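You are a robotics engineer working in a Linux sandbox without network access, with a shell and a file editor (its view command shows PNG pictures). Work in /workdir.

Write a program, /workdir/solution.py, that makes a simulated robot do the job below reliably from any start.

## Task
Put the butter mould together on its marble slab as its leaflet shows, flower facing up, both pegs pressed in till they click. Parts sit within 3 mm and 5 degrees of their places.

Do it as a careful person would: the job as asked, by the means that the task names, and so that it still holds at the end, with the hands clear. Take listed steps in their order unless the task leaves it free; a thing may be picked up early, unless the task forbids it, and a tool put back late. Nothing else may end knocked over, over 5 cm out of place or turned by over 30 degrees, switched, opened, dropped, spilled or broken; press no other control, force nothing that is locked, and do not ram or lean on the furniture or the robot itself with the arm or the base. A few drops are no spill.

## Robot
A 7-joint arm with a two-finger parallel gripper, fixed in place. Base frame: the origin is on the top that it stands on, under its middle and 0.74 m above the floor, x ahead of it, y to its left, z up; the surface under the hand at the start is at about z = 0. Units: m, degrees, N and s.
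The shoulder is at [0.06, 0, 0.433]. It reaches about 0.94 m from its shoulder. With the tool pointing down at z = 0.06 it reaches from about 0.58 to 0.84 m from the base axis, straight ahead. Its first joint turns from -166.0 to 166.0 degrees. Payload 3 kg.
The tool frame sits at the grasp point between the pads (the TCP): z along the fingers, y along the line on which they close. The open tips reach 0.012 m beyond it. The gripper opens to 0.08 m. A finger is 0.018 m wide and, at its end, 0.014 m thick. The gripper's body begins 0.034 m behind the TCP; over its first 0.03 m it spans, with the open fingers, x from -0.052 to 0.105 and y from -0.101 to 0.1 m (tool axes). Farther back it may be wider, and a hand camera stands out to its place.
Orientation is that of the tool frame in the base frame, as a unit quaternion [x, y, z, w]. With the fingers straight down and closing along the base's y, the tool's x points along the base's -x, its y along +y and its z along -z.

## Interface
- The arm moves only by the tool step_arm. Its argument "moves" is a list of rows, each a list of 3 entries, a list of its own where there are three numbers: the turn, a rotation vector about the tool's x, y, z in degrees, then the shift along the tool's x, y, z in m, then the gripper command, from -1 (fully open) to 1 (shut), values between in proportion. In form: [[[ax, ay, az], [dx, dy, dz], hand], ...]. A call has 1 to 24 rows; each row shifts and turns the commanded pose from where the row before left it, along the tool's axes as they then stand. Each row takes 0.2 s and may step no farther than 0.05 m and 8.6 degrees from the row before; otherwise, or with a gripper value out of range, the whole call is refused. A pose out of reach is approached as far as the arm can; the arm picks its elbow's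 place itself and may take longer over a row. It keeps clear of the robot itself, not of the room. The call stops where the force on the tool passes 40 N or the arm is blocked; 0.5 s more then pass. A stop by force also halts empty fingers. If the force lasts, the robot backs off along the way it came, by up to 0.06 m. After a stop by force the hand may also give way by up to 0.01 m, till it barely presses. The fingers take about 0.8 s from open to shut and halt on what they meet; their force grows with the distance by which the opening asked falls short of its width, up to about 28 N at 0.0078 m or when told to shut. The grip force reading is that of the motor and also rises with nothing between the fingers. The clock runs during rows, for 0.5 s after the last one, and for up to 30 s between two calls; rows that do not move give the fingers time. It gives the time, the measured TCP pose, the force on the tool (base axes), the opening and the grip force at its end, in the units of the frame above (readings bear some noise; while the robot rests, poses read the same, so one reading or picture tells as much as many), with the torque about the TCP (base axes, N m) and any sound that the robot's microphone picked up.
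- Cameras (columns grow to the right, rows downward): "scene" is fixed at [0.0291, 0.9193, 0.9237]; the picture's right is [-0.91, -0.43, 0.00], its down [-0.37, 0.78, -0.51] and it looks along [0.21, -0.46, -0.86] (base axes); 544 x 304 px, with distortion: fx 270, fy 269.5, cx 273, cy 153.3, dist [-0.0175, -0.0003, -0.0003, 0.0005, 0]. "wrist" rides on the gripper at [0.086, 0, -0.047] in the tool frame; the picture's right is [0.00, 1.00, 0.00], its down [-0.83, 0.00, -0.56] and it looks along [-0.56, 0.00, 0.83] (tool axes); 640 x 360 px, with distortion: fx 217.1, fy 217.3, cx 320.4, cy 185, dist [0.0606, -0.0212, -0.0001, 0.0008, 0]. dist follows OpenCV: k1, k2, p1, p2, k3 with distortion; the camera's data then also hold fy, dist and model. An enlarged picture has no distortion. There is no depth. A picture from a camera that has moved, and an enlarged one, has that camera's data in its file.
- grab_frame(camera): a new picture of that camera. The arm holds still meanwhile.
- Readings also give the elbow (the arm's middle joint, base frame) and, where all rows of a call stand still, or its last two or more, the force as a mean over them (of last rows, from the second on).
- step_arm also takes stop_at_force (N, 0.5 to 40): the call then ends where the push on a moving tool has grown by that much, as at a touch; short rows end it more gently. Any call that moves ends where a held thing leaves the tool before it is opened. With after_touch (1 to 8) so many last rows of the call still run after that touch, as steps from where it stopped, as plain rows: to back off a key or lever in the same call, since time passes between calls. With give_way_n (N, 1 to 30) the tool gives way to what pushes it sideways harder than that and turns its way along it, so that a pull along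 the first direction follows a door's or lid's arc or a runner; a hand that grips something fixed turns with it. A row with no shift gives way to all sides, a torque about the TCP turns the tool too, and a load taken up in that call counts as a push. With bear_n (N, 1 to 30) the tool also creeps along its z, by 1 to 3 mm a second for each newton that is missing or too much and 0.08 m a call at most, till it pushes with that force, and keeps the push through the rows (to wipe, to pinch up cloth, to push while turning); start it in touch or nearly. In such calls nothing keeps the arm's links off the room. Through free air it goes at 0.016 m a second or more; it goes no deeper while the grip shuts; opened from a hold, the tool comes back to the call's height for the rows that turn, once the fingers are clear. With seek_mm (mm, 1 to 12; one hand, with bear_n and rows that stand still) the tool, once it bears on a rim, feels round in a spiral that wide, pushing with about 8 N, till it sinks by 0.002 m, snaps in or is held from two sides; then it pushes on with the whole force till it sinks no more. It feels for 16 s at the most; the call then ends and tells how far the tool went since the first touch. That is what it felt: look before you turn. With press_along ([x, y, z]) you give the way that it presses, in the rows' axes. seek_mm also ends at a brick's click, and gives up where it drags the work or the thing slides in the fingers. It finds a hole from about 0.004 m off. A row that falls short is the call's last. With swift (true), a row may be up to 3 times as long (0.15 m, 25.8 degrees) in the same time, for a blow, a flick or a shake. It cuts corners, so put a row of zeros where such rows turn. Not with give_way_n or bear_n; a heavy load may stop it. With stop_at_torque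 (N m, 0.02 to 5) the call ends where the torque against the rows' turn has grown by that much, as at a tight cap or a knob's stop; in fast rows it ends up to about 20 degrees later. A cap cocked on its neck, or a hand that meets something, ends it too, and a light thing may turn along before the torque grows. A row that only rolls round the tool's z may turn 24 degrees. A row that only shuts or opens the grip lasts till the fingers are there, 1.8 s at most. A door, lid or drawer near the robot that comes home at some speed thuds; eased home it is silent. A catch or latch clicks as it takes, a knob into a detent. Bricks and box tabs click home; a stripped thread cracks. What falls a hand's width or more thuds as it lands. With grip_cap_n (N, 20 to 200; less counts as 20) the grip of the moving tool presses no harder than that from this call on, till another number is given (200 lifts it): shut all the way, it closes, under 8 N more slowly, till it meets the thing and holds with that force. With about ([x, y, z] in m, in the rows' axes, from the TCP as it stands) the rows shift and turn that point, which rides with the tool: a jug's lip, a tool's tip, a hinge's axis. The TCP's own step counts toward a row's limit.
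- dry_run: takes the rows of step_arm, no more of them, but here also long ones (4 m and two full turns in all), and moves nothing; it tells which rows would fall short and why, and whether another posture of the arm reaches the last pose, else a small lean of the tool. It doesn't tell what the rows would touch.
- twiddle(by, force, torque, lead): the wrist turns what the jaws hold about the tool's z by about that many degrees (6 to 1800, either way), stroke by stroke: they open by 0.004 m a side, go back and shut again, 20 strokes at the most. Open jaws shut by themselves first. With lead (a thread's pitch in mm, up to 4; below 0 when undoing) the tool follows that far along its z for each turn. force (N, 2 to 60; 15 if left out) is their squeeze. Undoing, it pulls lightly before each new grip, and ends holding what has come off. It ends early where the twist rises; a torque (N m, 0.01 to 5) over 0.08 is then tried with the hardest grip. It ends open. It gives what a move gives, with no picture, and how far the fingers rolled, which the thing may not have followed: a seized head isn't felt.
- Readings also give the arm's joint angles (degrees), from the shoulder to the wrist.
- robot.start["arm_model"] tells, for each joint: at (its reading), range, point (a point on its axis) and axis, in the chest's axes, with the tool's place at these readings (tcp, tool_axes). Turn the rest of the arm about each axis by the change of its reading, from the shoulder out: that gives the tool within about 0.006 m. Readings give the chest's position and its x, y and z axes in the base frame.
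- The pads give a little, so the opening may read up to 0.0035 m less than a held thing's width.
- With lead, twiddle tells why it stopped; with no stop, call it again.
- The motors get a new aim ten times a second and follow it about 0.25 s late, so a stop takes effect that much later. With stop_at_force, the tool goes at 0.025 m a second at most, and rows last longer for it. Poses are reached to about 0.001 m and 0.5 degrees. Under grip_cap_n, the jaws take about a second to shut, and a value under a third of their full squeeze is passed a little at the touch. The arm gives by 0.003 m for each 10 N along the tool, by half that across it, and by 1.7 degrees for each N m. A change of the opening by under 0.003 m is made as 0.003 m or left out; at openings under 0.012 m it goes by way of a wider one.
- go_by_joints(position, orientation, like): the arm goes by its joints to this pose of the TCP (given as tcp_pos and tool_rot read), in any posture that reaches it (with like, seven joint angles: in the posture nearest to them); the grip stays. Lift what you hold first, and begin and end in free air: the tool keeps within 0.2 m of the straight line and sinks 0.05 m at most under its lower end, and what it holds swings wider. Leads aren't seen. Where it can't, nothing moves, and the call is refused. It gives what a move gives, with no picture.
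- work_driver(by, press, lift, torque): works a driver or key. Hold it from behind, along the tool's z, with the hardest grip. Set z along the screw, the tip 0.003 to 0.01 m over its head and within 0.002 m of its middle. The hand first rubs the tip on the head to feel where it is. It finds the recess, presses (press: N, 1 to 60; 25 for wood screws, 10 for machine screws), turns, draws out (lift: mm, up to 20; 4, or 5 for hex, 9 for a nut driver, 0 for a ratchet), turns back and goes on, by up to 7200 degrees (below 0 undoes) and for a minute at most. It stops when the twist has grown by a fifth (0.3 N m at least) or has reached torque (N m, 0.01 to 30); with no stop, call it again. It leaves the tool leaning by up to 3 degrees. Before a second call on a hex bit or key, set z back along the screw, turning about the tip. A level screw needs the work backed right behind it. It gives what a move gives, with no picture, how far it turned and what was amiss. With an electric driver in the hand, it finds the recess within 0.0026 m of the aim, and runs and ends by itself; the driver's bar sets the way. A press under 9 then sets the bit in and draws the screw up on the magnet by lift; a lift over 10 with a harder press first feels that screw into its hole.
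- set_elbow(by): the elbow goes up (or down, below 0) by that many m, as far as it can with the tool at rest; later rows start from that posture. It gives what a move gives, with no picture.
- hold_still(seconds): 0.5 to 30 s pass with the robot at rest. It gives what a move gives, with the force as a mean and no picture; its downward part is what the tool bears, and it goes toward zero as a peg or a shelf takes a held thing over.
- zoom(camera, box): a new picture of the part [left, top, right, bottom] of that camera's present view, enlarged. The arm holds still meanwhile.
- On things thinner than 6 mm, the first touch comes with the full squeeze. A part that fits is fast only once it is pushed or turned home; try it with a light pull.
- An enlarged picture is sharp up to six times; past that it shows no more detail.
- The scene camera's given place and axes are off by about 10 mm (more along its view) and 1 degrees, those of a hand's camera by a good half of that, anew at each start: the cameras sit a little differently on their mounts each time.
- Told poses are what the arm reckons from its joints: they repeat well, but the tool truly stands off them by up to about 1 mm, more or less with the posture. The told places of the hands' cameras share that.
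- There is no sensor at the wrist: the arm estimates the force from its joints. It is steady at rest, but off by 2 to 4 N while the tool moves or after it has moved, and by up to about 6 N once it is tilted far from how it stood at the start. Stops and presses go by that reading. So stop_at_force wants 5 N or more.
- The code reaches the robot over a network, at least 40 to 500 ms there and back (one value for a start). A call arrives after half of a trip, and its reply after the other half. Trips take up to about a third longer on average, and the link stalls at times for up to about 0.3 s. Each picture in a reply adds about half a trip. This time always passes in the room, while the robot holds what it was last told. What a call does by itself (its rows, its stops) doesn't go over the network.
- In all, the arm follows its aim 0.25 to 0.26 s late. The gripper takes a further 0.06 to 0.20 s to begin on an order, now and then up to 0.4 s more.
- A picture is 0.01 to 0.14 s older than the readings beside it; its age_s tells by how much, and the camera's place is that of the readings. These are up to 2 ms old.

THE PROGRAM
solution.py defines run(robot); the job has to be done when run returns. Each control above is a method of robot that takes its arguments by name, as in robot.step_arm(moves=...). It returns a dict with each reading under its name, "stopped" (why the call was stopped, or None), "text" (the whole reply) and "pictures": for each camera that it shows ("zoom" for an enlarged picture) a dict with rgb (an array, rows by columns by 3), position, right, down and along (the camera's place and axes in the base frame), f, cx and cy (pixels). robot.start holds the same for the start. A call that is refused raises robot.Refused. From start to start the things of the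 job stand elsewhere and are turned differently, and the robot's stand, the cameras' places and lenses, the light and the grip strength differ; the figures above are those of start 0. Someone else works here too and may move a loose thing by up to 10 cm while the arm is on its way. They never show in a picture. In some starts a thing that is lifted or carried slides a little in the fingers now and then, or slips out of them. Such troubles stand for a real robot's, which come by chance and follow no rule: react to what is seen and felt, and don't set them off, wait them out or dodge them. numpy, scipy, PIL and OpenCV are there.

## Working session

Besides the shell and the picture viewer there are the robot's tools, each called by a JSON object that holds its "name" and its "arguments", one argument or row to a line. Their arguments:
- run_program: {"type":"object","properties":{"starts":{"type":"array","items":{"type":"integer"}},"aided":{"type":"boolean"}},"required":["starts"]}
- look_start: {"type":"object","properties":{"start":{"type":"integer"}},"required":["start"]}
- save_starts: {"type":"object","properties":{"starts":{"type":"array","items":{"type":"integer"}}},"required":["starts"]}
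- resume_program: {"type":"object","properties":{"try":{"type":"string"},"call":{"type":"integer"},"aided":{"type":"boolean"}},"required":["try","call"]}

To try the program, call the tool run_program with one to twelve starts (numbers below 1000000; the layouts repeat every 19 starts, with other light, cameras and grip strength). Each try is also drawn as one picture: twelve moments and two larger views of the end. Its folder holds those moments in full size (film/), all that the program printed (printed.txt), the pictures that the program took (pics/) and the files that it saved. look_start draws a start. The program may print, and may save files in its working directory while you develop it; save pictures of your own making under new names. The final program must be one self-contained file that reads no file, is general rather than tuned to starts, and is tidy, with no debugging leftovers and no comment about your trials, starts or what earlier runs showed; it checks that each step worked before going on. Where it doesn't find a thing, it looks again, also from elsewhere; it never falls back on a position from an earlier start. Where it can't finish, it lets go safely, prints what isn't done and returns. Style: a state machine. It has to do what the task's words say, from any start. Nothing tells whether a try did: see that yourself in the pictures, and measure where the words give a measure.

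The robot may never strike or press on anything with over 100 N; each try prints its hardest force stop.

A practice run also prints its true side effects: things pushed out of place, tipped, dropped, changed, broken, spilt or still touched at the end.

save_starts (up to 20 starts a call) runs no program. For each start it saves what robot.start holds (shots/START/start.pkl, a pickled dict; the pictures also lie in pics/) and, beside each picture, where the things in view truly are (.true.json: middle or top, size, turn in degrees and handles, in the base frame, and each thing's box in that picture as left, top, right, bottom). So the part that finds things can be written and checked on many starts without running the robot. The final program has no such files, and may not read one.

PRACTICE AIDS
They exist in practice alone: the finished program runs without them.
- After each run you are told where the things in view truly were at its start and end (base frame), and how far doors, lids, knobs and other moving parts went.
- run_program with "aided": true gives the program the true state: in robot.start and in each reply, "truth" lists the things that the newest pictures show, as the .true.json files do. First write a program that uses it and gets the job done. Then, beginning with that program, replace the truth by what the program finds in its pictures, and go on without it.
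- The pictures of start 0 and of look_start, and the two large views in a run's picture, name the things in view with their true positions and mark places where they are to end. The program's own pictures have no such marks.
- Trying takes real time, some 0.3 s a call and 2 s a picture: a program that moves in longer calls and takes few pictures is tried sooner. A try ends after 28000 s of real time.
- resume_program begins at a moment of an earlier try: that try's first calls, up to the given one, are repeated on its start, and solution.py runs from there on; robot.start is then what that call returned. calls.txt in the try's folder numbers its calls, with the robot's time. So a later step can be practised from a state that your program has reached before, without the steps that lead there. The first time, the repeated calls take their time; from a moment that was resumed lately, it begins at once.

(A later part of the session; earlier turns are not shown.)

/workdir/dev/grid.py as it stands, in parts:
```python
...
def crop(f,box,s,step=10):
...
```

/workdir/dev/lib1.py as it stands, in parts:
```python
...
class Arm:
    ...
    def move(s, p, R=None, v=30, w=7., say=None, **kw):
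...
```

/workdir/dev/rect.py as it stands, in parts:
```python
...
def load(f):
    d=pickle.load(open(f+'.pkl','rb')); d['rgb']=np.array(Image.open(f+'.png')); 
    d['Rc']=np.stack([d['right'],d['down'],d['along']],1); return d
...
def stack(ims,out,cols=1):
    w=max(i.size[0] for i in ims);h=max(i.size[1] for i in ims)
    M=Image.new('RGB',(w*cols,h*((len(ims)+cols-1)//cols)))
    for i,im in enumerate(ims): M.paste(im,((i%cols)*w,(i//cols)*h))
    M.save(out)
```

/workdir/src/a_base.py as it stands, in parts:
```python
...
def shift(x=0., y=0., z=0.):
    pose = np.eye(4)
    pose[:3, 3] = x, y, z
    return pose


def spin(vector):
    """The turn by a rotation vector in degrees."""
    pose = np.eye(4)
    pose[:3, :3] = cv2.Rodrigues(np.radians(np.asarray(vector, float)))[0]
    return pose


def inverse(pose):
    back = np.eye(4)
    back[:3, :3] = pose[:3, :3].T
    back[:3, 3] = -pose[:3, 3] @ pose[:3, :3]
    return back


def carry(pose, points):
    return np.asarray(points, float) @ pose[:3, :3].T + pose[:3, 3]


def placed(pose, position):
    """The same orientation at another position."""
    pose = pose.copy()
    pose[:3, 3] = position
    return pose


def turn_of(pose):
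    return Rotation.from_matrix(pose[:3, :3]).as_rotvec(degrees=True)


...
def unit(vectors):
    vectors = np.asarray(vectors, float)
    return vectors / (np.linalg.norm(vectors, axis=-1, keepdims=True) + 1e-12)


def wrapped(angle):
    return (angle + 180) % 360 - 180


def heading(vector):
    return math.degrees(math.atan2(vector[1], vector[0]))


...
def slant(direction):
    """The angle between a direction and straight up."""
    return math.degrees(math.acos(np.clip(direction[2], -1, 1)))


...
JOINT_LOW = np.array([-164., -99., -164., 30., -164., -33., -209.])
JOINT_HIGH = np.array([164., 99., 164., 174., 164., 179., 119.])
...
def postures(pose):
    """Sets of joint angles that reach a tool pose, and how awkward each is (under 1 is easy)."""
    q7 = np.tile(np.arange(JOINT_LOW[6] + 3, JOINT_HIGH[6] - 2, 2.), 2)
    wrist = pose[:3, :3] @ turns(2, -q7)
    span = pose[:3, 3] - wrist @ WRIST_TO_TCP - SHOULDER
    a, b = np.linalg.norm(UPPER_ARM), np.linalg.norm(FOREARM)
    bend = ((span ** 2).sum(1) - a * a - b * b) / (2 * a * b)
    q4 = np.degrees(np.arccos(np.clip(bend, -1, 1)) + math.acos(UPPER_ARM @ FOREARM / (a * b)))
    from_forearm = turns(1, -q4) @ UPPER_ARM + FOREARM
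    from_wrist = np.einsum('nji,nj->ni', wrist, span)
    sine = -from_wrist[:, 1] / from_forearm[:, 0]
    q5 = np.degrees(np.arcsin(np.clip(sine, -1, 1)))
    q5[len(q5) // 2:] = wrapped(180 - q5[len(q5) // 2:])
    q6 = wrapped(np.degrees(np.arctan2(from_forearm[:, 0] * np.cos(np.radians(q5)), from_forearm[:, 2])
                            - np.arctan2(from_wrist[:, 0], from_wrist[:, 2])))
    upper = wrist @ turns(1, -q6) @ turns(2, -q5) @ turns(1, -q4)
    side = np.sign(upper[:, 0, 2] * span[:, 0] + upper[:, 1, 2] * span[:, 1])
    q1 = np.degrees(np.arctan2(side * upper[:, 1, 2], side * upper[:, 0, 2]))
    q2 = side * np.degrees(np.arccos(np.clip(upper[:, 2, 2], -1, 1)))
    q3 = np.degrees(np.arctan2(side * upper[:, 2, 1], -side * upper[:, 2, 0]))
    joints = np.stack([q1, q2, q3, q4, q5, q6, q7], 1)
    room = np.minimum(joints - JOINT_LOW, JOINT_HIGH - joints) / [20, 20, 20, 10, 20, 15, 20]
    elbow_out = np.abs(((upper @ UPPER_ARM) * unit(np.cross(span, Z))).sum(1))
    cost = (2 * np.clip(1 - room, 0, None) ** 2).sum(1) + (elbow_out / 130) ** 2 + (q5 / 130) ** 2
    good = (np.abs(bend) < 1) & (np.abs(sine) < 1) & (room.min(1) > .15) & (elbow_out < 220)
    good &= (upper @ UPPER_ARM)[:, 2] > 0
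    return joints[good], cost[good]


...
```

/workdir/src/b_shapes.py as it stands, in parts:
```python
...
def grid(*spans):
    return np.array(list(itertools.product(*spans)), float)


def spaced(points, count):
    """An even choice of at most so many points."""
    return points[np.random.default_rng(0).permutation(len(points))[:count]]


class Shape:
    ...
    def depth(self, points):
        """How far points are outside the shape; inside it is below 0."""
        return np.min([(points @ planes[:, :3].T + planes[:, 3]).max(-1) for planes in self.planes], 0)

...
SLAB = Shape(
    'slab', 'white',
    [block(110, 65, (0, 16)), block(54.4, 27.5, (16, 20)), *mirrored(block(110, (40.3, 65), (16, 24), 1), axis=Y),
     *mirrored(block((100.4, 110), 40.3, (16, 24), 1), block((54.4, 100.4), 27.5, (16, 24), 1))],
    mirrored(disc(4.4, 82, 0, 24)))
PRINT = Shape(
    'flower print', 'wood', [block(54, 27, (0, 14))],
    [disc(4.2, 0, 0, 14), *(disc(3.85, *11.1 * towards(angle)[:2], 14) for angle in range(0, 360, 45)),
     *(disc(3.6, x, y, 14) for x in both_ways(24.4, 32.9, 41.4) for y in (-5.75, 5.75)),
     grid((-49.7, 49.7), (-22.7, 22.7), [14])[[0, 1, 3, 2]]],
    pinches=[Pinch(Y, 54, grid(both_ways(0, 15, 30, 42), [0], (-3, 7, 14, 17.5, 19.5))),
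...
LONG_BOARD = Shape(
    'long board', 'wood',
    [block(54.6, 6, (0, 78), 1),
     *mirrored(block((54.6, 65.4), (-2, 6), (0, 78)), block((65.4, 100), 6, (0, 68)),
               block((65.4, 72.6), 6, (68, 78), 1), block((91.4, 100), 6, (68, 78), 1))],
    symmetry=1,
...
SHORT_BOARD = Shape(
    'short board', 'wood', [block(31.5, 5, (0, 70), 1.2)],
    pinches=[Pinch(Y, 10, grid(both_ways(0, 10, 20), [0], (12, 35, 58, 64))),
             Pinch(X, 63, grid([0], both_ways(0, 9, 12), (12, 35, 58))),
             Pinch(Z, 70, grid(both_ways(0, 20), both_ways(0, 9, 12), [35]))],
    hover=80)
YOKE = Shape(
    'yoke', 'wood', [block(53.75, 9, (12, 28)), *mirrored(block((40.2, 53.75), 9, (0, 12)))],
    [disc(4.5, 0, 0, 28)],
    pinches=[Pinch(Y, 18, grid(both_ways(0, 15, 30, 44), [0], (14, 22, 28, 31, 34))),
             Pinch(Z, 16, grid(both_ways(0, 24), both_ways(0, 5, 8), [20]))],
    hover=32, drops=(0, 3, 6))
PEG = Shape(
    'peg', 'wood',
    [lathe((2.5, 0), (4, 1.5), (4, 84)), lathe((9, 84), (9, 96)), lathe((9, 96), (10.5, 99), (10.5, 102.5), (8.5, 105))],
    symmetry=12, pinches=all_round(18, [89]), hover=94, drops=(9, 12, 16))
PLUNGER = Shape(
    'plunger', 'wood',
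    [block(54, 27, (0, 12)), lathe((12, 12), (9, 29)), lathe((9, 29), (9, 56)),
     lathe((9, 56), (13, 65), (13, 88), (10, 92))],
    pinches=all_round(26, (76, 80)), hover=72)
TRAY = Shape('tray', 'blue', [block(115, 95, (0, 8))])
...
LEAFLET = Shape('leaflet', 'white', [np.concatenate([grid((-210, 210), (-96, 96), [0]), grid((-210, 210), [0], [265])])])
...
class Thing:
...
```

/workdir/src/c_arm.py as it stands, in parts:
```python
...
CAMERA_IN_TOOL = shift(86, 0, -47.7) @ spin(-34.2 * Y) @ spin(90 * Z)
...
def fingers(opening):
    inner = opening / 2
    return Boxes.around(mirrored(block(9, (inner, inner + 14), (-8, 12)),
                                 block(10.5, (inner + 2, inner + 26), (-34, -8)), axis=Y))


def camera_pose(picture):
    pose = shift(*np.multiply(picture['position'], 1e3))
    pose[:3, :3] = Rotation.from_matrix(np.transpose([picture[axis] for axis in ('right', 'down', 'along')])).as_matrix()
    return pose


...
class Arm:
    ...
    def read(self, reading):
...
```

```bash
cd /workdir; python3 - <<'E'
s=open('src/a_base.py').read()
s=s.replace("q7 = np.tile(np.arange(JOINT_LOW[6] + 3, JOINT_HIGH[6] - 2, 2.), 2)","q7 = np.arange(JOINT_LOW[6] + 3, JOINT_HIGH[6] - 2, 2.)")
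s=s.replace("    q5[len(q5) // 2:] = wrapped(180 - q5[len(q5) // 2:])\n","")
s=s.replace("(q5 / 130) ** 2","(q5 / 80) ** 2")
open('src/a_base.py','w').write(s)
E
cat > src/d_vision.py <<'E'


# ------------------------------------------------------------------------------------- pictures

def ramp(values, low, high):
    return np.clip((values - low) / (high - low), 0, 1)


def sampled(image, pixels, method=cv2.INTER_LINEAR):
    """The values of an image at an array of pixel positions."""
    flat = pixels.reshape(-1, 2).astype(np.float32)
    rows = np.concatenate([flat, np.zeros((-len(flat) % 1000 or 1000, 2), np.float32)]).reshape(-1, 1000, 2)
    values = cv2.remap(image, rows, None, method, borderMode=cv2.BORDER_REPLICATE)
    return values.reshape(-1, *image.shape[2:])[:len(flat)].reshape(pixels.shape[:-1] + image.shape[2:])


def hidden(points, eye, bodies):
    """Which points are hidden from the eye by convex bodies, given as stacks of planes."""
    covered = np.zeros(len(points), bool)
    for planes in bodies:
        at_point = np.moveaxis(planes[..., :3] @ points.T, -1, 0) + planes[..., 3] + .08
        at_eye = planes[..., :3] @ eye + planes[..., 3] + .08
        crossing = at_point / np.where(at_point == at_eye, 1e-9, at_point - at_eye)
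        enters = np.where(at_point > 0, np.where(at_eye < 0, crossing, 1), 0).max(-1)
        leaves = np.where(at_eye > 0, np.where(at_point < 0, crossing, 0), 1).min(-1)
        covered |= (enters < leaves).any(1)
    return covered


class View:
    """A picture of the hand's camera. The mount is where that camera truly sits in its told frame."""

    def __init__(self, picture, opening, mount):
        self.image = cv2.GaussianBlur(picture['rgb'].astype(np.float32), (0, 0), .7)
        self.told, self.mount = camera_pose(picture), mount
        self.tool = self.told @ inverse(CAMERA_IN_TOOL)
        self.focal = np.array([picture['f'], picture.get('fy', picture['f'])])
        self.middle = np.array([picture['cx'], picture['cy']])
        self.distortion = picture.get('dist', np.zeros(5))
        self.size = np.array(self.image.shape[1::-1])
        self.fingers = fingers(opening).moved(self.tool)
        self.fingers.halves[:, 0] += 1.5
        self.spreads = {}

    @property
    def camera(self):
        return self.told @ self.mount

    def project(self, points):
        """The pixel positions of points; those outside the field of view land far off the picture."""
        local = carry(inverse(self.camera), points)
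        x, y = np.moveaxis(local[..., :2] / np.maximum(local[..., 2:], 1e-3), -1, 0)
        k1, k2, p1, p2, k3 = self.distortion
        r = np.minimum(x * x + y * y, 3.3)
        radial = 1 + r * (k1 + r * (k2 + r * k3))
        bent = np.stack([x * radial + 2 * p1 * x * y + p2 * (r + 2 * x * x),
                         y * radial + 2 * p2 * x * y + p1 * (r + 2 * y * y)], -1)
        return np.where(r[..., None] < 3.3, self.focal * bent + self.middle, -1e4)

    def shows(self, pixels, border=3):
        return ((pixels >= border) & (pixels < self.size - 1 - border)).all(-1)

    def sharpness(self, point):
        """Pixels for each mm at a point."""
        return self.focal[0] / np.linalg.norm(point - self.camera[:3, 3])

    @cached_property
    def colours(self):
        """For each kind of surface, how well each pixel's colour fits it, from 0 to 1."""
        red, green, blue = np.log(self.image + 6).transpose(2, 0, 1)
        return {'wood': ramp(red - blue, .14, .3) * ramp(red - green, .02, .08),
                'blue': ramp(blue - green, .08, .18) * ramp(green - red, .6, .45),
                'green': ramp(green - red, .03, .09) * ramp(green - blue, -.03, .01),
                'white': ramp(np.abs(red - blue), .3, .2) * ramp(np.abs(red + blue - 2 * green), .16, .09)
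                * ramp(green, 3.6, 4.)}

    @cached_property
    def unblocked(self):
        """Which pixels are free of the fingers."""
        free = np.ones(self.image.shape[:2], np.float32)
        for pose, half in zip(self.fingers.poses, self.fingers.halves):
            pixels = self.project(carry(pose, (half + 1) * grid(*[np.linspace(-1, 1, 5)] * 3)))
            pixels = pixels[pixels[:, 0] > -1e4].astype(np.int32)
            if len(pixels):
                cv2.fillConvexPoly(free, cv2.convexHull(pixels), 0)
        return free

    @cached_property
    def gradients(self):
        scale = 1 / 8 / (self.image.mean(2, keepdims=True) + 25)
        return np.concatenate([cv2.Sobel(self.image, -1, *order) * scale for order in ((1, 0), (0, 1))], 2)

    def spread_edges(self, radius):
        """Maps of how near an edge is, for eight directions."""
        radius = min((1, 2, 3, 5, 8), key=lambda step: abs(step - radius))
        if radius not in self.spreads:
            maps = []
            for x, y, _ in map(towards, np.arange(8) * 22.5):
                across, along = (np.linalg.norm(a * self.gradients[..., :3] + b * self.gradients[..., 3:], axis=2)
                                 for a, b in ((x, y), (-y, x)))
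                strength = np.maximum(0, across - 2 * along - .008)
                strength = cv2.dilate(strength / (strength + .03), np.ones((radius | 1,) * 2))
                maps.append(cv2.GaussianBlur(strength, (0, 0), .6 * radius))
            self.spreads[radius] = (255 * np.array(maps)).astype(np.uint8)
        return self.spreads[radius]

    def outline(self, things, others, spacing):
        """Points on the edges of these things that the picture shows, and the edges' normals in it."""
        eye, points, normals = self.camera[:3, 3], [], []
        for thing in things:
            shape, own_eye = thing.shape, carry(inverse(thing.pose), eye)
            facing = np.einsum('nkj,nj->nk', shape.normals, unit(own_eye - shape.points))
            index = np.flatnonzero(np.where(shape.sharp, facing.max(1) > .03, facing.prod(1) < 0))
            here = carry(thing.pose, shape.points[index])
            pixels = self.project(here)
            step = self.project(here + shape.pitch * shape.along[index] @ thing.pose[:3, :3].T) - pixels
            keep = np.flatnonzero(self.shows(pixels, 5) & (shape.rank[index] * spacing < np.linalg.norm(step, axis=1)))
            keep = keep[~hidden(shape.points[index[keep]], own_eye, (planes[None] for planes in shape.planes))]
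            blockers = sum((other.boxes for other in (*things, *others) if other is not thing), self.fingers)
            keep = keep[~hidden(here[keep], eye, [blockers.planes()])]
            points.append(here[keep])
            normals.append(unit(step[keep, ::-1] * (-1, 1)))
        return np.concatenate(points), np.concatenate(normals)

    def nearest_edges(self, pixels, normals, reach):
        """How far along its normal each pixel is from a fitting edge, and that edge's contrast."""
        steps = np.arange(-math.ceil(reach) - 1, math.ceil(reach) + 1.1, .5)
        tangents = normals[:, ::-1] * (-1, 1)
        places = (pixels[:, None, None] + steps[:, None, None] * normals[:, None, None]
                  + np.array([-2., 0, 2])[:, None] * tangents[:, None, None])
        profiles = sampled(self.image, places, cv2.INTER_CUBIC).mean(2)
        slope = np.linalg.norm(profiles[:, 2:] - profiles[:, :-2], axis=2) / (profiles[:, 1:-1].mean(2) + 25)
        before, at, after, steps = slope[:, :-2], slope[:, 1:-1], slope[:, 2:], steps[2:-2]
        merit = (at > before) * (at >= after) * (at > .012) * np.sqrt(at) * np.exp(-1.4 * (steps / reach) ** 2)
        best = np.arange(len(pixels)), merit.argmax(1)
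        nudge = .25 * (before - after)[best] / np.minimum((before - 2 * at + after)[best], -1e-9)
        found = merit[best] > 0
        return np.where(found, steps[best[1]] + nudge, 0), found * at[best]


# ------------------------------------------------------------------------------ fitting of poses

def twisted(twists):
    """The poses for rows of a shift and a rotation vector."""
    poses = np.tile(np.eye(4), np.shape(twists)[:-1] + (1, 1))
    poses[..., :3, :3] = Rotation.from_rotvec(twists[..., 3:], degrees=True).as_matrix()
    poses[..., :3, 3] = twists[..., :3]
    return poses


def twist_slopes(frame, points, slopes):
    """How a twist in a frame changes values that grow by these slopes as the points move."""
    local = slopes @ frame[:3, :3]
    return np.hstack([local, np.radians(np.cross(carry(inverse(frame), points), local))])


@dataclass
class Fit:
    """The motion that makes things fit the pictures, and how well they then fit."""
    motion: np.ndarray
    support: float
    evidence: float
    doubt: np.ndarray
    mount: np.ndarray


MOUNT_DOUBT = np.array([8, 8, 12, 1, 1, 1.])
VIEW_DOUBT = np.array([.4, .4, .4, .06, .06, .06])


def refine(things, views, others, frame, doubt, motion=np.eye(4), reaches=(4, 2.5, 1.5), calibrate=False):
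    """Draws the edges of things, as one rigid body, onto the edges in the pictures.

    The unknowns are twists: one of the things in the given frame, one of the camera on its mount
    and a small one for the told place of each picture.
    """
    start = inverse(frame) @ motion @ frame
    state = np.concatenate([start[:3, 3], turn_of(start), np.zeros(6 + 6 * len(views))])
    prior = np.concatenate([doubt, MOUNT_DOUBT if calibrate else np.full(6, 1e-3), *[VIEW_DOUBT] * len(views)]) ** -2.
    for reach in reaches:
        motion = frame @ twisted(state[:6]) @ inverse(frame)
        moved = [Thing(thing.shape, motion @ thing.pose) for thing in things]
        slopes, misses, contrasts = [], [], []
        for i, view in enumerate(views):
            own = slice(12 + 6 * i, 18 + 6 * i)
            points, normals = view.outline(moved, others, 5)
            seen = carry(view.camera @ inverse(twisted(state[6:12] + state[own])) @ inverse(view.camera), points)
            pixels = view.project(seen)
            miss, contrast = view.nearest_edges(pixels, normals, reach)
            slope = np.stack([((view.project(seen + .01 * axis) - pixels) * normals).sum(1) for axis in (X, Y, Z)], 1) * 100
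            rows = np.zeros((len(points), len(state)))
            rows[:, :6] = twist_slopes(placed(frame, (motion @ frame)[:3, 3]), points, slope)
            rows[:, 6:12] = rows[:, own] = -twist_slopes(view.camera, points, slope)
            slopes.append(rows), misses.append(miss), contrasts.append(contrast)
        slopes, misses, contrasts = map(np.concatenate, (slopes, misses, contrasts))
        step = np.zeros(len(state))
        for width in np.geomspace(.6 * reach, max(.5, .25 * reach), 5):
            weights = np.sqrt(ramp(contrasts, 0, .08)) / (1 + ((slopes @ step - misses) / width) ** 2) ** 2 / 1.5
            normal = slopes.T @ (slopes * weights[:, None]) + np.diag(prior)
            step = np.linalg.solve(normal, slopes.T @ (weights * misses) - prior * state)
        state += step
    hits = ramp(contrasts, .012, .03) * ramp(np.abs(slopes @ step - misses), 1.2, .6)
    return Fit(frame @ twisted(state[:6]) @ inverse(frame), hits.sum() / (len(hits) + 5), (hits - .45).sum(),
               np.sqrt(np.diag(np.linalg.inv(normal))[:6]), twisted(state[6:12]))


def search(things, views, others, frame, doubt, count=3):
    """The most promising motions of things within twice the doubt about their pose."""
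    centre = things[0].centre
    lever = np.array([1, 1, 1, *[math.radians(things[0].shape.size.max() / 3)] * 3])
    outlines = []
    for view in views:
        points, normals = view.outline(things, others, 4)
        choice = spaced(np.arange(len(points)), 360 // len(views))
        directions = np.round(np.degrees(np.arctan2(*normals[choice].T[::-1])) / 22.5).astype(int) % 8
        outlines.append((view, points[choice], directions))
    random = np.random.default_rng(0)
    twists, spread = np.zeros((1, 6)), 2 * doubt
    for number in (1500, 100, 40):
        twists = (twists[:, None] + random.uniform(-1, 1, (number, 6)) * spread * (np.arange(number) > 0)[:, None]).reshape(-1, 6)
        grain = np.sort(spread * lever)[-3:].mean() * 1.6 / number ** (1 / 3)
        motions = frame @ twisted(twists) @ inverse(frame)
        scores = -.003 * ((twists / doubt) ** 2).sum(1)
        for view, points, directions in outlines:
            pixels = view.project(points @ motions[:, :3, :3].transpose(0, 2, 1) + motions[:, None, :3, 3])
            columns, rows = np.moveaxis(np.clip(pixels.round(), 0, view.size - 1).astype(int), -1, 0)
            near = view.spread_edges(grain * view.sharpness(centre))[directions, rows, columns] * view.shows(pixels)
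            scores += near.sum(1) / 255 / max(30, sum(len(outline[1]) for outline in outlines))
        best = []
        while len(best) < 8 and scores.max() > -1:
            best.append(twists[scores.argmax()])
            scores[np.linalg.norm((twists - best[-1]) * lever, axis=1) < max(2., 1.5 * grain)] = -1
        twists, spread = np.array(best), spread / 3.5
    return frame @ twisted(twists[:count]) @ inverse(frame)


def locate(things, views, others, frame, doubt):
    """The best fit of things whose pose is known only roughly."""
    starts = [np.eye(4), *search(things, views, others, frame, doubt)]
    return max((refine(things, views, others, frame, doubt, start) for start in starts), key=lambda fit: fit.evidence)


# ---------------------------------------------------------------------------- finding of things

class Hull:
    """A grid of the cells of space that have a given colour in all pictures that show them."""

    def __init__(self, views, colour, low, high, cell):
        self.low, self.cell = np.array(low, float), cell
        self.points = np.stack(np.meshgrid(*(np.arange(a, b, cell) for a, b in zip(low, high)), indexing='ij'), -1)
        agreeing, seeing = np.zeros((2,) + self.points.shape[:3], np.float32)
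        for view in views:
            pixels = view.project(self.points)
            weight = sampled(view.unblocked, pixels) * view.shows(pixels, 0)
            agreeing += weight * sampled(cv2.dilate(view.colours[colour], np.ones((2, 2))), pixels + .5)
            seeing += weight
        self.filled = ramp(agreeing / (seeing + 1e-3), .55, .95) * ramp(seeing, 1, 2)
        self.filled[self.points[..., 2] < 0] = 0

    def remove(self, thing, margin=5.):
        near = np.linalg.norm(self.points - thing.centre, axis=-1) < np.linalg.norm(thing.shape.size)
        near &= self.filled > 0
        self.filled[near] *= thing.shape.depth(carry(inverse(thing.pose), self.points[near])) > margin

    def guesses(self, shape, rests, count):
        """The likeliest poses of a shape that rests in one of the given ways, each with its score."""
        margin = int(np.linalg.norm(shape.size) * .8 / self.cell) + 5
        filled = np.pad(self.filled, margin)
        strides = np.array(filled.strides) // filled.itemsize
        found = []
        for rest in rests:
            height = carry(rest, shape.centre)[2]
            level = int(round((height - self.low[2]) / self.cell))
            cells = np.argwhere(cv2.dilate(self.filled[..., min(level, self.filled.shape[2] - 1)], np.ones((3, 3))) > .5)
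            cells = np.column_stack([cells, np.full(len(cells), level)])
            index = (cells + margin) @ strides
            upright = abs(rest[2, 2]) > .99
            for yaw in range(0, 1 if upright and shape.round else 180 if upright else 360, 6) if len(cells) else ():
                pose = spin(yaw * Z) @ rest
                inside, outside = (filled.ravel()[index[:, None] + np.round(
                    (carry(pose, points) - level * self.cell * Z - self.low * Z) / self.cell).astype(int) @ strides].mean(1)
                    for points in (shape.core, shape.rind))
                scores = inside ** 2 - .7 * outside
                for i in np.argsort(-scores)[:40]:
                    found.append((scores[i], shift(*(self.low + self.cell * cells[i])[:2]) @ pose))
        chosen = []
        for score, pose in sorted(found, key=lambda guess: -guess[0]):
            if len(chosen) < count and score > .15 and all(differs(shape, pose, other, 14) for _, other in chosen):
                chosen.append((score, pose))
        return chosen


def misfit(shape, pose, other):
    """How far two poses of a shape are apart, as a distance and an angle, allowing for its symmetry."""
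    distance = np.linalg.norm(carry(pose, shape.centre) - carry(other, shape.centre))
    if shape.round:
        return distance, slant((inverse(other) @ pose)[:3, 2])
    cosines = (np.trace((inverse(other) @ pose @ shape.symmetries)[:, :3, :3], axis1=1, axis2=2) - 1) / 2
    return distance, math.degrees(math.acos(min(1., cosines.max())))


def differs(shape, pose, other, by):
    return max(misfit(shape, pose, other)) > by
E
cat > dev/off.py <<'E'
import sys,pickle,glob,json,time,os
src=''.join(open(f).read() for f in sorted(glob.glob('/workdir/src/*.py')))
open('/tmp/full.py','w').write(src); sys.path.insert(0,'/tmp')
from full import *
from PIL import Image,ImageDraw
np.set_printoptions(precision=2,suppress=True,linewidth=200)
NAMES={'grooved marble slab':SLAB,'long mould board':LONG_BOARD,'short mould board':SHORT_BOARD,'walnut yoke':YOKE,'carved flower print':PRINT,'butter plunger':PLUNGER,'boxwood peg':PEG,'butter mould leaflet':LEAFLET,'mould parts board':TRAY,'mould board rack':TRAY}
def truth_things(L):
    out=[]
    for t in L:
        if t['name'] in NAMES:
            s=NAMES[t['name']]; yaw=t.get('yaw',0)+(90 if s is YOKE else 180 if s is LONG_BOARD else 0)
            out.append(Thing(s,shift(t['centre'][0]*1e3,t['centre'][1]*1e3,t['foot_top_z'][0]*1e3)@spin(yaw*Z)))
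    return out
def truth(n): return truth_things(json.load(open(f'/workdir/shots/{n%19}/pics/000_scene.true.json'))['things'])
def survey(d):
    log,T=pickle.load(open(d+'/survey.pkl','rb'))
    return [(tag,View(p,w,np.eye(4))) for tag,p,w,q in log]
def draw(v,things,others=(),s=1,col='red'):
    im=Image.fromarray((255*(v.image/255.)**.7).astype('u1'));im=im.resize((im.size[0]*s,im.size[1]*s),Image.BICUBIC);D=ImageDraw.Draw(im)
    if things:
        P,n=v.outline(things,others,3)
        for x,y in (v.project(P)+.5)*s-.5: D.point((round(x),round(y)),fill=col)
    return im
def sheet(ims,out,cols=3,scale=1):
    w=max(i.size[0] for i in ims);h=max(i.size[1] for i in ims);M=Image.new('RGB',(w*cols,h*((len(ims)+cols-1)//cols)))
    for i,im in enumerate(ims): M.paste(im,((i%cols)*w,(i//cols)*h))
    if scale!=1: M=M.resize((int(M.size[0]*scale),int(M.size[1]*scale)),Image.LANCZOS)
    M.save(out)
def classes(v):
    c=v.colours; a=np.stack([np.maximum(c['wood'],c['white']),np.maximum(c['green']*.6,c['white']),np.maximum(c['blue'],c['white'])],2)*(.4+.6*v.unblocked[...,None])
    return Image.fromarray((255*a).astype('u1'))
def desc(p): return '%.1f %.1f %.1f yaw %.1f tilt %.1f'%(*p[:3,3],heading(p[:3,0]),slant(p[:3,2]))
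E
cd dev; python3 - <<'E'
from off import *
ims=[]
for d,i in (('019_start0',(3,13)),('019_start4',(3,14)),('019_start7',(7,15)),('019_start14',(2,13))):
    V=survey('../runs/'+d)
    for k in i: ims+=[draw(V[k][1],[]),classes(V[k][1])]
sheet(ims,'/tmp/a.png',4,.7)
E
```

```text
(no output)
```

View /tmp/a.png

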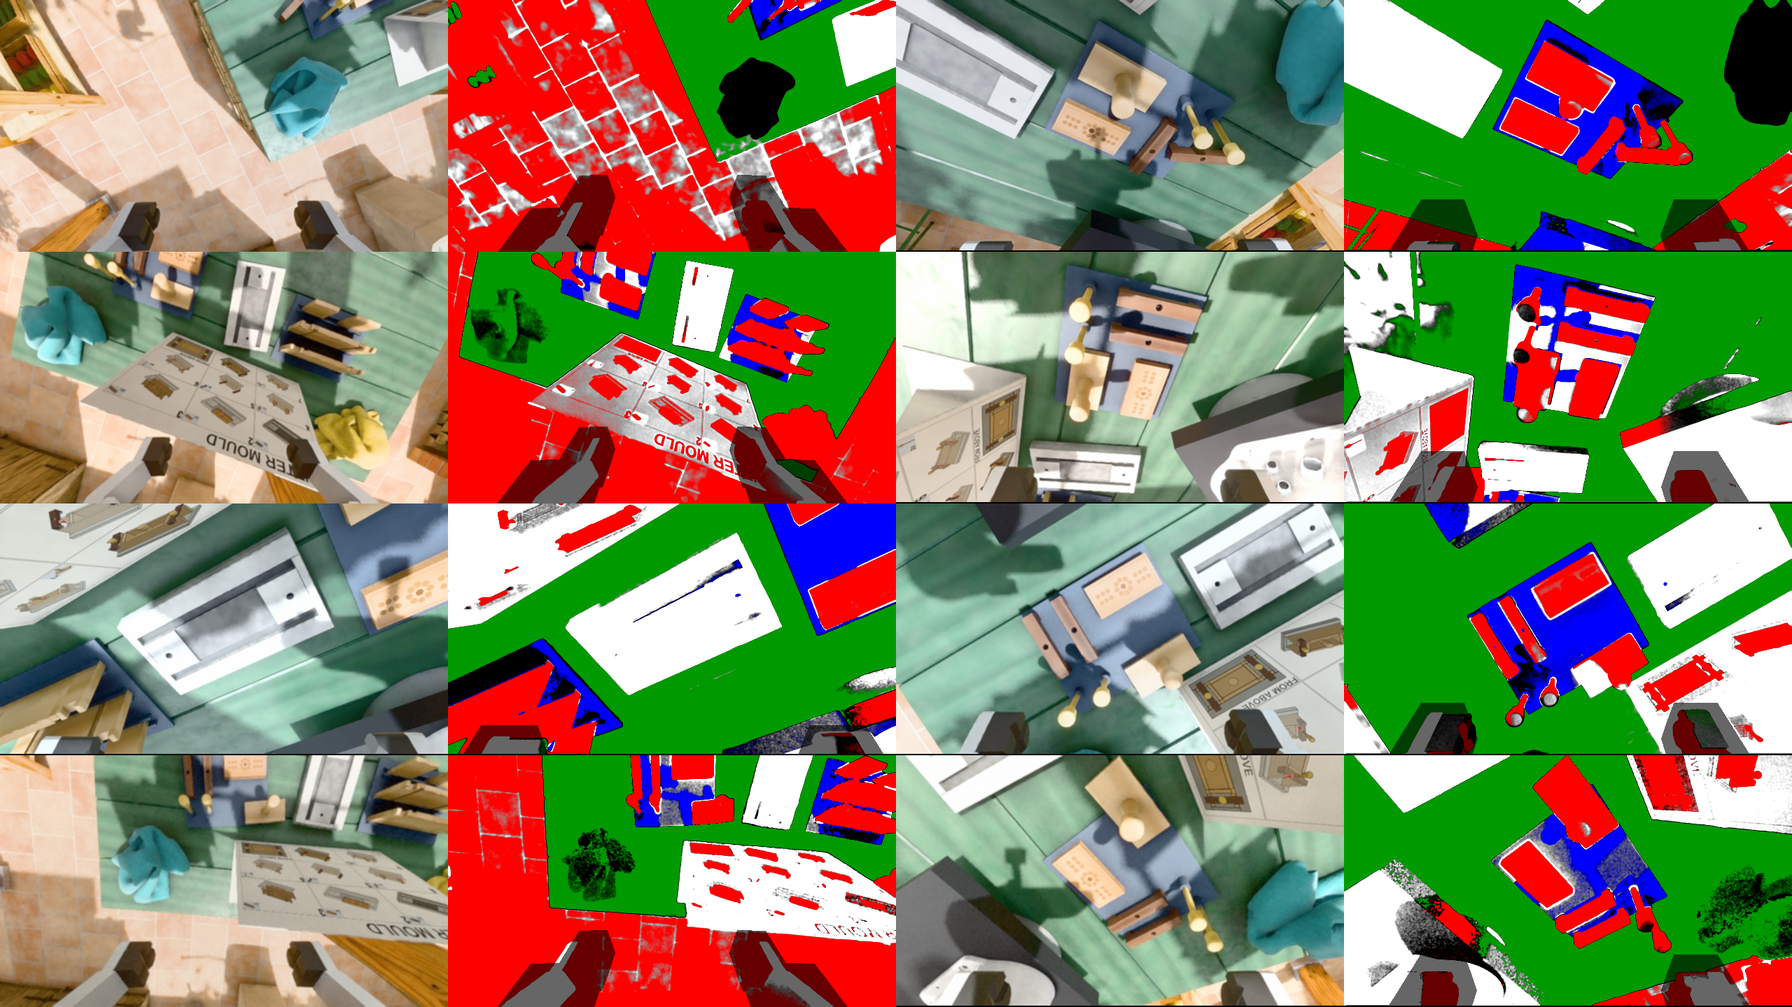

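```bash
cd /workdir/dev; cat > t3.py <<'E'
from off import *
ims=[];out={}
for d,n in (('019_start0',0),('018_start3',3),('019_start4',4),('019_start7',7),('019_start14',14)):
    S=survey('../runs/'+d);T=truth(n);V=[v for _,v in S]
    slab=[t for t in T if t.shape is SLAB][0]; others=[t for t in T if t.shape is not SLAB and t.shape is not TRAY]
    sv=[v for tag,v in S if tag=='slab']
    t0=time.time()
    g=Thing(SLAB,shift(4,-5,0)@slab.pose@spin(3*Z))
    f=locate([g],sv,others,shift(*g.centre),np.array([6,6,4,.3,.3,3]));g.pose=f.motion@g.pose
    print(n,'pre',round(f.support,2),desc(g.pose),time.time()-t0)
    g.pose=shift(*g.pose[:2,3],0)@spin(heading(g.pose[:3,0])*Z)
    mount=np.eye(4)
    for it,(vs,re) in enumerate(((sv,(14,10,7,4,2.5)),(V,(3,2,1.5)))):
        f=refine([g],vs,others,shift(*g.centre),np.array([6,6,.4,.05,.05,3]),reaches=re,calibrate=True);g.pose=f.motion@g.pose
        mount=mount@f.mount
        for v in V: v.mount=mount
        print('  ',round(f.support,2),desc(g.pose),'true',desc(slab.pose),'mount',mount[:3,3],turn_of(mount),round(time.time()-t0,1))
    out[d]=mount
    for t in T:
        if t.shape is SLAB: continue
        g=Thing(t.shape,shift(3,-2,0)@t.pose@spin(3*Z));t0=time.time()
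        vs=sorted([v for v in V if v.shows(v.project(t.centre))],key=lambda v:-v.sharpness(t.centre))[:5]
        f=locate([g],vs,[o for o in T if o is not t],shift(*g.centre),np.array([3,3,2,1,1,3]));p=f.motion@g.pose
        print('    %-12s sup %.2f ev %4d'%(t.shape.name,f.support,f.evidence),p[:3,3]-t.pose[:3,3],turn_of(p@inverse(t.pose)),f.doubt,round(time.time()-t0,1))
pickle.dump(out,open('/tmp/mounts.pkl','wb'))
E
python3 t3.py
```

```text
0 pre 0.68 263.1 477.0 10.2 yaw -95.4 tilt 0.1 2.034453868865967
   0.69 262.6 477.2 0.0 yaw -96.0 tilt 0.0 true 262.0 477.0 0.0 yaw -96.0 tilt 0.0 mount [-0.64 -7.31  8.1 ] [-0.18  0.14  0.6 ] 2.4
   0.72 262.6 477.1 0.1 yaw -95.8 tilt 0.0 true 262.0 477.0 0.0 yaw -96.0 tilt 0.0 mount [-1.01 -7.12  8.13] [-0.17  0.21  0.37] 2.8
    long board   sup 0.81 ev  370 [ 0.42 -0.59 -0.03] [-0.08 -0.03  0.14] [0.29 0.31 0.36 0.13 0.14 0.08] 1.0
    short board  sup 0.75 ev  107 [ 0.45 -0.62  0.44] [0.07 0.39 0.25] [0.35 0.37 0.54 0.37 0.35 0.39] 0.2
    yoke         sup 0.93 ev  154 [ 0.27 -0.35 -0.7 ] [-0.02 -0.11  0.07] [0.41 0.33 0.57 0.69 0.37 0.22] 0.9
    long board   sup 0.74 ev  271 [-0.36 -0.68  0.05] [ 0.06  0.45 -0.04] [0.29 0.32 0.39 0.15 0.21 0.09] 0.4
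    short board  sup 0.79 ev  139 [-0.04 -0.71  0.28] [0.22 0.5  0.42] [0.34 0.32 0.42 0.27 0.28 0.28] 0.2
    yoke         sup 0.84 ev  123 [0.06 0.03 3.4 ] [1.52 1.03 0.41] [0.36 0.41 0.71 0.65 0.66 0.28] 0.4
    flower print sup 0.84 ev  349 [ 0.81 -0.04 -0.19] [-0.29 -0.4   0.03] [0.3  0.32 0.43 0.2  0.34 0.15] 0.3
    plunger      sup 0.85 ev  275 [ 0.3  -0.43  1.51] [-0.05  0.12 -0.06] [0.28 0.3  0.42 0.17 0.18 0.17] 0.3
    peg          sup 0.65 ev   49 [ 0.56 -0.55  0.39] [ 0.1  -0.11  3.15] [0.34 0.35 0.6  0.37 0.32 2.89] 0.2
    peg          sup 0.63 ev   44 [-0.03 -0.54  0.43] [-0.06  0.25  3.14] [0.33 0.35 0.6  0.36 0.32 2.85] 0.2
    leaflet      sup 0.58 ev   57 [-0.69 -1.48  2.67] [ 0.05 -0.38 -0.03] [0.49 0.54 0.74 0.14 0.15 0.11] 0.2
    tray         sup 0.83 ev  295 [ 0.07 -0.51 -2.34] [ 0.06 -0.24 -0.02] [0.28 0.3  0.36 0.12 0.14 0.07] 0.3
3 pre 0.39 322.2 -75.2 2.1 yaw -128.3 tilt 0.3 2.086791753768921
   0.51 321.6 -79.7 0.2 yaw -126.1 tilt 0.0 true 325.0 -78.0 0.0 yaw -128.0 tilt 0.0 mount [-3.4   5.7   3.64] [ 0.45  0.81 -2.15] 2.5
   0.41 322.4 -79.3 0.7 yaw -126.2 tilt 0.1 true 325.0 -78.0 0.0 yaw -128.0 tilt 0.0 mount [-3.    4.68  3.59] [ 0.25  0.83 -2.03] 2.9
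    long board   sup 0.61 ev  174 [ 2.19 -1.92 -5.13] [-1.25 -1.53  1.67] [0.32 0.31 0.45 0.16 0.17 0.1 ] 1.2
    short board  sup 0.54 ev   31 [ 1.86 -4.68  0.61] [-0.22 -0.23  1.6 ] [0.44 0.49 0.64 0.54 0.49 0.5 ] 0.2
    yoke         sup 0.68 ev   64 [-3.08  1.62  1.11] [-0.32  0.13  1.92] [0.43 0.42 0.8  0.66 0.68 0.26] 0.9
    long board   sup 0.58 ev  154 [ 3.41 -0.86 -3.18] [-0.92 -1.14  1.86] [0.33 0.31 0.45 0.19 0.2  0.11] 0.4
    short board  sup 0.65 ev   76 [-3.69 -0.36  0.14] [ 0.15 -0.16  1.47] [0.34 0.41 0.51 0.42 0.33 0.32] 0.2
    yoke         sup 0.62 ev   55 [-1.83 -0.34 -1.38] [-0.06  0.07  2.06] [0.42 0.41 0.87 0.69 0.72 0.26] 0.4
    flower print sup 0.51 ev   55 [ 3.33 -0.94 -4.15] [-0.36 -0.6   2.01] [0.35 0.34 0.49 0.38 0.37 0.23] 0.3
    plunger      sup 0.60 ev  102 [ 2.6  -3.07  4.04] [ 0.55 -0.09  1.76] [0.29 0.3  0.44 0.2  0.2  0.19] 0.3
    peg          sup 0.44 ev    0 [ 4.29 -1.89 -1.41] [ 0.22 -0.16  2.86] [0.43 0.4  0.71 0.46 0.48 2.94] 0.2
    peg          sup 0.44 ev    0 [ 4.95 -2.62 -2.85] [ 0.07 -0.17  3.04] [0.48 0.37 0.64 0.4  0.65 2.92] 0.2
    leaflet      sup 0.52 ev   52 [ 5.64  5.47 -0.67] [ 0.57 -1.21  1.8 ] [0.4  0.41 0.67 0.13 0.13 0.09] 0.5
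    tray         sup 0.58 ev   88 [ 5.91 -4.21 -3.3 ] [-1.23  1.21  1.91] [0.31 0.32 0.46 0.22 0.21 0.11] 0.3
4 pre 0.42 362.5 -64.2 8.1 yaw 145.5 tilt 0.4 2.21551513671875
   0.51 363.0 -64.4 0.3 yaw 146.9 tilt 0.0 true 365.0 -59.0 0.0 yaw 146.0 tilt 0.0 mount [-2.16 -3.18 -4.52] [ 0.14  0.13 -1.59] 2.6
   0.45 363.2 -63.9 0.5 yaw 146.6 tilt 0.0 true 365.0 -59.0 0.0 yaw 146.0 tilt 0.0 mount [-3.19 -2.62 -4.11] [ 0.24  0.11 -1.28] 3.0
    long board   sup 0.49 ev   48 [-3.99 -1.78  1.64] [-0.13 -0.42 -1.14] [0.31 0.33 0.41 0.19 0.19 0.12] 1.1
    short board  sup 0.56 ev   38 [-2.94 -0.87  0.26] [ 0.18  0.   -0.46] [0.46 0.47 0.63 0.46 0.51 0.48] 0.4
    yoke         sup 0.65 ev   59 [ 3.64 -1.31  0.02] [-0.09 -0.06  0.87] [0.42 0.43 0.96 0.69 0.7  0.28] 1.1
    long board   sup 0.62 ev  200 [-0.23  4.14  1.72] [0.28 0.99 0.64] [0.32 0.31 0.41 0.16 0.16 0.09] 0.4
    short board  sup 0.56 ev   59 [-2.81  0.45  0.4 ] [0.13 0.53 0.92] [0.32 0.39 0.53 0.32 0.29 0.31] 0.3
    yoke         sup 0.58 ev   48 [-0.47  1.98  0.24] [-0.12 -0.12  0.98] [0.44 0.41 0.86 0.63 0.62 0.22] 0.3
    flower print sup 0.53 ev   66 [ 2.28 -1.34  0.24] [ 0.98 -0.18  1.05] [0.36 0.36 0.49 0.45 0.55 0.27] 0.3
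    plunger      sup 0.50 ev   32 [ 3.26 -0.3   0.77] [-0.15 -0.86  0.76] [0.31 0.32 0.52 0.24 0.26 0.24] 0.3
    peg          sup 0.37 ev  -14 [-1.61 -0.85  1.64] [-0.18 -0.34  3.02] [0.42 0.45 0.81 0.56 0.58 2.95] 0.2
    peg          sup 0.36 ev  -17 [ 4.12 -2.08 -0.41] [-0.63 -0.53  3.09] [0.41 0.4  0.84 0.42 0.45 2.93] 0.2
    tray         sup 0.64 ev  154 [-3.29  3.59 -1.58] [0.83 0.78 0.72] [0.3  0.31 0.49 0.19 0.2  0.08] 0.4
    leaflet      sup 0.62 ev  108 [-0.41  2.2   4.42] [0.82 0.42 0.69] [0.46 0.38 0.54 0.11 0.12 0.08] 0.5
7 pre 0.61 329.0 183.2 -2.2 yaw 90.3 tilt 0.1 2.2813875675201416
   0.64 329.4 183.1 -0.0 yaw 90.3 tilt 0.0 true 329.0 185.0 0.0 yaw 90.0 tilt 0.0 mount [-3.65  0.88 -0.17] [-0.17  0.8   0.2 ] 2.7
   0.66 329.4 183.3 0.0 yaw 90.2 tilt 0.0 true 329.0 185.0 0.0 yaw 90.0 tilt 0.0 mount [-2.87  0.04  0.02] [-0.31  0.68  0.32] 3.2
    long board   sup 0.72 ev  284 [ 0.55 -1.7  -0.03] [-0.38 -0.23  0.02] [0.28 0.33 0.38 0.15 0.17 0.08] 0.9
    short board  sup 0.67 ev   77 [ 0.45 -1.28  0.45] [0.   0.31 0.03] [0.41 0.43 0.64 0.51 0.38 0.39] 0.6
    yoke         sup 0.81 ev  116 [ 0.09 -1.03 -0.42] [-0.34 -0.05  0.09] [0.49 0.32 0.74 0.69 0.58 0.26] 1.1
    long board   sup 0.72 ev  239 [ 0.3  -1.87 -0.4 ] [-0.19 -0.3  -0.22] [0.31 0.33 0.4  0.14 0.28 0.09] 0.4
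    short board  sup 0.68 ev   80 [ 0.38 -1.09  0.55] [-0.17  0.39 -0.09] [0.32 0.39 0.56 0.46 0.26 0.29] 0.2
    yoke         sup 0.89 ev  120 [ 0.03 -1.19 -0.59] [-0.74  0.01  0.07] [0.56 0.35 0.76 0.77 0.64 0.31] 0.2
    flower print sup 0.77 ev  305 [-0.05 -0.89  0.17] [-0.31  0.81  0.14] [0.36 0.32 0.52 0.28 0.35 0.19] 0.3
    plunger      sup 0.76 ev  191 [-0.29 -0.97  1.18] [ 0.08 -0.04 -0.1 ] [0.28 0.3  0.5  0.2  0.21 0.19] 0.3
    peg          sup 0.55 ev   23 [ 0.52 -1.32  0.16] [-0.17 -0.13  2.92] [0.39 0.37 0.73 0.36 0.4  2.91] 0.4
    peg          sup 0.60 ev   34 [-0.2  -0.94 -0.16] [0.11 0.21 3.14] [0.38 0.39 0.68 0.35 0.37 2.91] 0.2
    leaflet      sup 0.54 ev   71 [-1.7  -3.    1.87] [-0.75  0.31 -0.15] [0.33 0.38 0.56 0.13 0.09 0.08] 0.3
    tray         sup 0.78 ev  235 [ 0.23 -1.24 -1.77] [ 0.02  0.04 -0.16] [0.29 0.31 0.43 0.17 0.15 0.08] 0.3
14 pre 0.49 282.1 300.0 6.1 yaw -5.2 tilt 0.5 2.358518362045288
   0.59 279.4 303.6 0.1 yaw -5.2 tilt 0.0 true 280.0 303.0 0.0 yaw -5.0 tilt 0.0 mount [3.24 0.18 7.71] [-0.27  0.03 -0.02] 2.8
   0.6 279.4 303.4 0.2 yaw -5.1 tilt 0.0 true 280.0 303.0 0.0 yaw -5.0 tilt 0.0 mount [1.94 0.15 7.18] [-0.33  0.27 -0.04] 3.2
    long board   sup 0.68 ev  275 [-0.71 -0.26  0.28] [-0.03 -0.13 -0.05] [0.28 0.3  0.34 0.13 0.16 0.09] 1.0
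    short board  sup 0.62 ev   62 [ 1.17 -0.71  0.97] [-0.32 -1.06  0.03] [0.37 0.4  0.54 0.47 0.34 0.42] 0.6
    yoke         sup 0.74 ev   97 [-0.92 -0.25 -0.55] [-0.82 -0.14  0.25] [0.5  0.45 0.74 0.65 0.52 0.3 ] 1.0
    long board   sup 0.67 ev  232 [-0.34  0.44  0.61] [-0.02 -1.2  -0.15] [0.29 0.31 0.36 0.13 0.17 0.09] 0.4
    short board  sup 0.69 ev  122 [-0.43  0.28  0.86] [ 0.16  0.46 -0.41] [0.33 0.32 0.41 0.27 0.27 0.28] 0.3
    yoke         sup 0.76 ev  105 [-0.88 -1.15 -0.63] [-1.   -0.23  0.08] [0.48 0.44 0.76 0.75 0.56 0.32] 0.4
    flower print sup 0.70 ev  242 [-0.38  0.08 -0.03] [-0.55  0.62  0.26] [0.32 0.34 0.49 0.26 0.39 0.19] 0.4
    plunger      sup 0.65 ev  165 [-0.89 -0.55  1.31] [-0.78  0.18  0.39] [0.27 0.3  0.42 0.14 0.14 0.18] 0.4
    peg          sup 0.51 ev   15 [-1.08 -0.47  0.45] [-0.21 -0.37  2.99] [0.38 0.42 0.7  0.45 0.45 2.94] 0.2
    peg          sup 0.50 ev   14 [-1.26 -0.59  0.33] [ 0.16 -0.2   2.89] [0.38 0.49 0.69 0.47 0.39 2.94] 0.2
    tray         sup 0.75 ev  221 [-0.8  -0.25 -0.31] [ 0.36 -0.04 -0.17] [0.28 0.29 0.49 0.22 0.17 0.07] 0.3
    leaflet      sup 0.58 ev   98 [-2.68 -3.04  2.14] [-1.    0.27 -0.24] [0.31 0.42 0.54 0.13 0.09 0.07] 0.3
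```

```bash
cd /workdir; python3 - <<'E'
s=open('src/d_vision.py').read()
s=s.replace('''# ---------------------------------------------------------------------------- finding of things
''','''def first_mount(slab, views, others):
    """A first estimate of the camera's mount and the slab's pose, from the slab's place in each picture alone."""
    frame, doubt = shift(*slab.centre), np.array([12, 12, 7, .6, .6, 3])
    fits = [locate([slab], [view], others, frame, doubt) for view in views]
    marks = carry(slab.pose, grid((-100, 100), (-60, 60), [24]))
    seen = [carry(inverse(view.camera) @ fit.motion, marks) for view, fit in zip(views, fits)]

    def motion(state):
        return frame @ shift(*state[:2], -slab.pose[2, 3]) @ spin(state[2] * Z) @ inverse(frame)

    def misses(state):
        return np.concatenate([state[3:] / MOUNT_DOUBT] + [
            fit.support ** 2 * (carry(view.camera @ twisted(state[3:]), own) - carry(motion(state), marks)).ravel()
            for view, fit, own in zip(views, fits, seen)])

    state = least_squares(misses, np.zeros(9), loss='soft_l1').x
    return twisted(state[3:]), motion(state) @ slab.pose


# ---------------------------------------------------------------------------- finding of things
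''')
open('src/d_vision.py','w').write(s)
E
cd dev; cat > t3.py <<'E'
from off import *
ims=[];out={}
for d,n in (('019_start0',0),('018_start3',3),('019_start4',4),('019_start7',7),('019_start14',14)):
    S=survey('../runs/'+d);T=truth(n);V=[v for _,v in S]
    slab=[t for t in T if t.shape is SLAB][0]; others=[t for t in T if t.shape is not SLAB and t.shape is not TRAY]
    sv=[v for tag,v in S if tag=='slab']
    t0=time.time()
    g=Thing(SLAB,shift(7,-8,0)@slab.pose@spin(4*Z))
    mount,g.pose=first_mount(g,sv,others)
    print(n,'first',desc(g.pose),'mount',mount[:3,3],turn_of(mount),round(time.time()-t0,1))
    for v in V: v.mount=mount
    for it,(vs,re) in enumerate(((sv,(4,2.5)),(V,(3,2,1.5)))):
        f=refine([g],vs,others,shift(*g.centre),np.array([6,6,.4,.05,.05,3]),reaches=re,calibrate=True);g.pose=f.motion@g.pose
        mount=mount@f.mount
        for v in V: v.mount=mount
        print('  ',round(f.support,2),desc(g.pose),'true',desc(slab.pose),'mount',mount[:3,3],turn_of(mount),round(time.time()-t0,1))
    out[d]=mount
    ims+=[draw(sv[1],[g],others,2).crop((200,60,1100,660))]
pickle.dump(out,open('/tmp/mounts.pkl','wb'))
sheet(ims[:4],'/tmp/a.png',2)
E
python3 t3.py
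```

```text
0 first 262.7 477.2 0.0 yaw -95.7 tilt 0.0 mount [-0.71 -6.48  7.7 ] [-0.05  0.15  0.29] 3.7
   0.69 262.6 477.2 0.0 yaw -96.0 tilt 0.0 true 262.0 477.0 0.0 yaw -96.0 tilt 0.0 mount [-0.53 -7.37  8.12] [-0.19  0.13  0.63] 3.8
   0.71 262.6 477.1 0.1 yaw -95.8 tilt 0.0 true 262.0 477.0 0.0 yaw -96.0 tilt 0.0 mount [-1.   -7.1   8.11] [-0.16  0.21  0.37] 4.3
3 first 324.9 -78.0 0.0 yaw -128.1 tilt 0.0 mount [3.29 5.97 5.16] [-0.21  0.02 -0.36] 3.2
   0.66 324.8 -78.0 0.1 yaw -127.8 tilt 0.0 true 325.0 -78.0 0.0 yaw -128.0 tilt 0.0 mount [3.03 5.38 5.23] [-0.31  0.07 -0.62] 3.3
   0.68 325.1 -78.2 0.2 yaw -128.1 tilt 0.0 true 325.0 -78.0 0.0 yaw -128.0 tilt 0.0 mount [3.7  5.55 4.92] [-0.28 -0.05 -0.32] 3.7
4 first 364.0 -59.9 0.0 yaw 145.4 tilt 0.0 mount [-3.19 -4.56 -7.14] [ 0.35 -0.39 -0.19] 3.1
   0.65 363.9 -59.9 0.0 yaw 145.7 tilt 0.0 true 365.0 -59.0 0.0 yaw 146.0 tilt 0.0 mount [-2.98 -4.12 -7.28] [ 0.41 -0.43 -0.5 ] 3.2
   0.66 363.8 -60.0 0.2 yaw 145.7 tilt 0.0 true 365.0 -59.0 0.0 yaw 146.0 tilt 0.0 mount [-3.1  -4.45 -7.38] [ 0.35 -0.39 -0.5 ] 3.7
7 first 329.5 183.2 0.0 yaw 90.3 tilt 0.0 mount [-2.02  0.83 -0.25] [-0.18  0.53  0.13] 3.3
   0.64 329.4 183.1 -0.0 yaw 90.5 tilt 0.0 true 329.0 185.0 0.0 yaw 90.0 tilt 0.0 mount [-3.83  0.83 -0.24] [-0.18  0.84  0.07] 3.4
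   0.66 329.4 183.3 0.1 yaw 90.2 tilt 0.0 true 329.0 185.0 0.0 yaw 90.0 tilt 0.0 mount [-2.87  0.05  0.01] [-0.31  0.68  0.32] 3.8
14 first 279.2 303.7 0.0 yaw -5.1 tilt 0.0 mount [3.48 0.2  7.51] [-0.24 -0.01 -0.05] 3.2
   0.6 279.3 303.6 0.1 yaw -5.2 tilt 0.0 true 280.0 303.0 0.0 yaw -5.0 tilt 0.0 mount [ 3.38 -0.09  7.7 ] [-0.31  0.01 -0.04] 3.3
   0.6 279.4 303.4 0.2 yaw -5.1 tilt 0.0 true 280.0 303.0 0.0 yaw -5.0 tilt 0.0 mount [1.96 0.02 7.14] [-0.35  0.27 -0.04] 3.8
```

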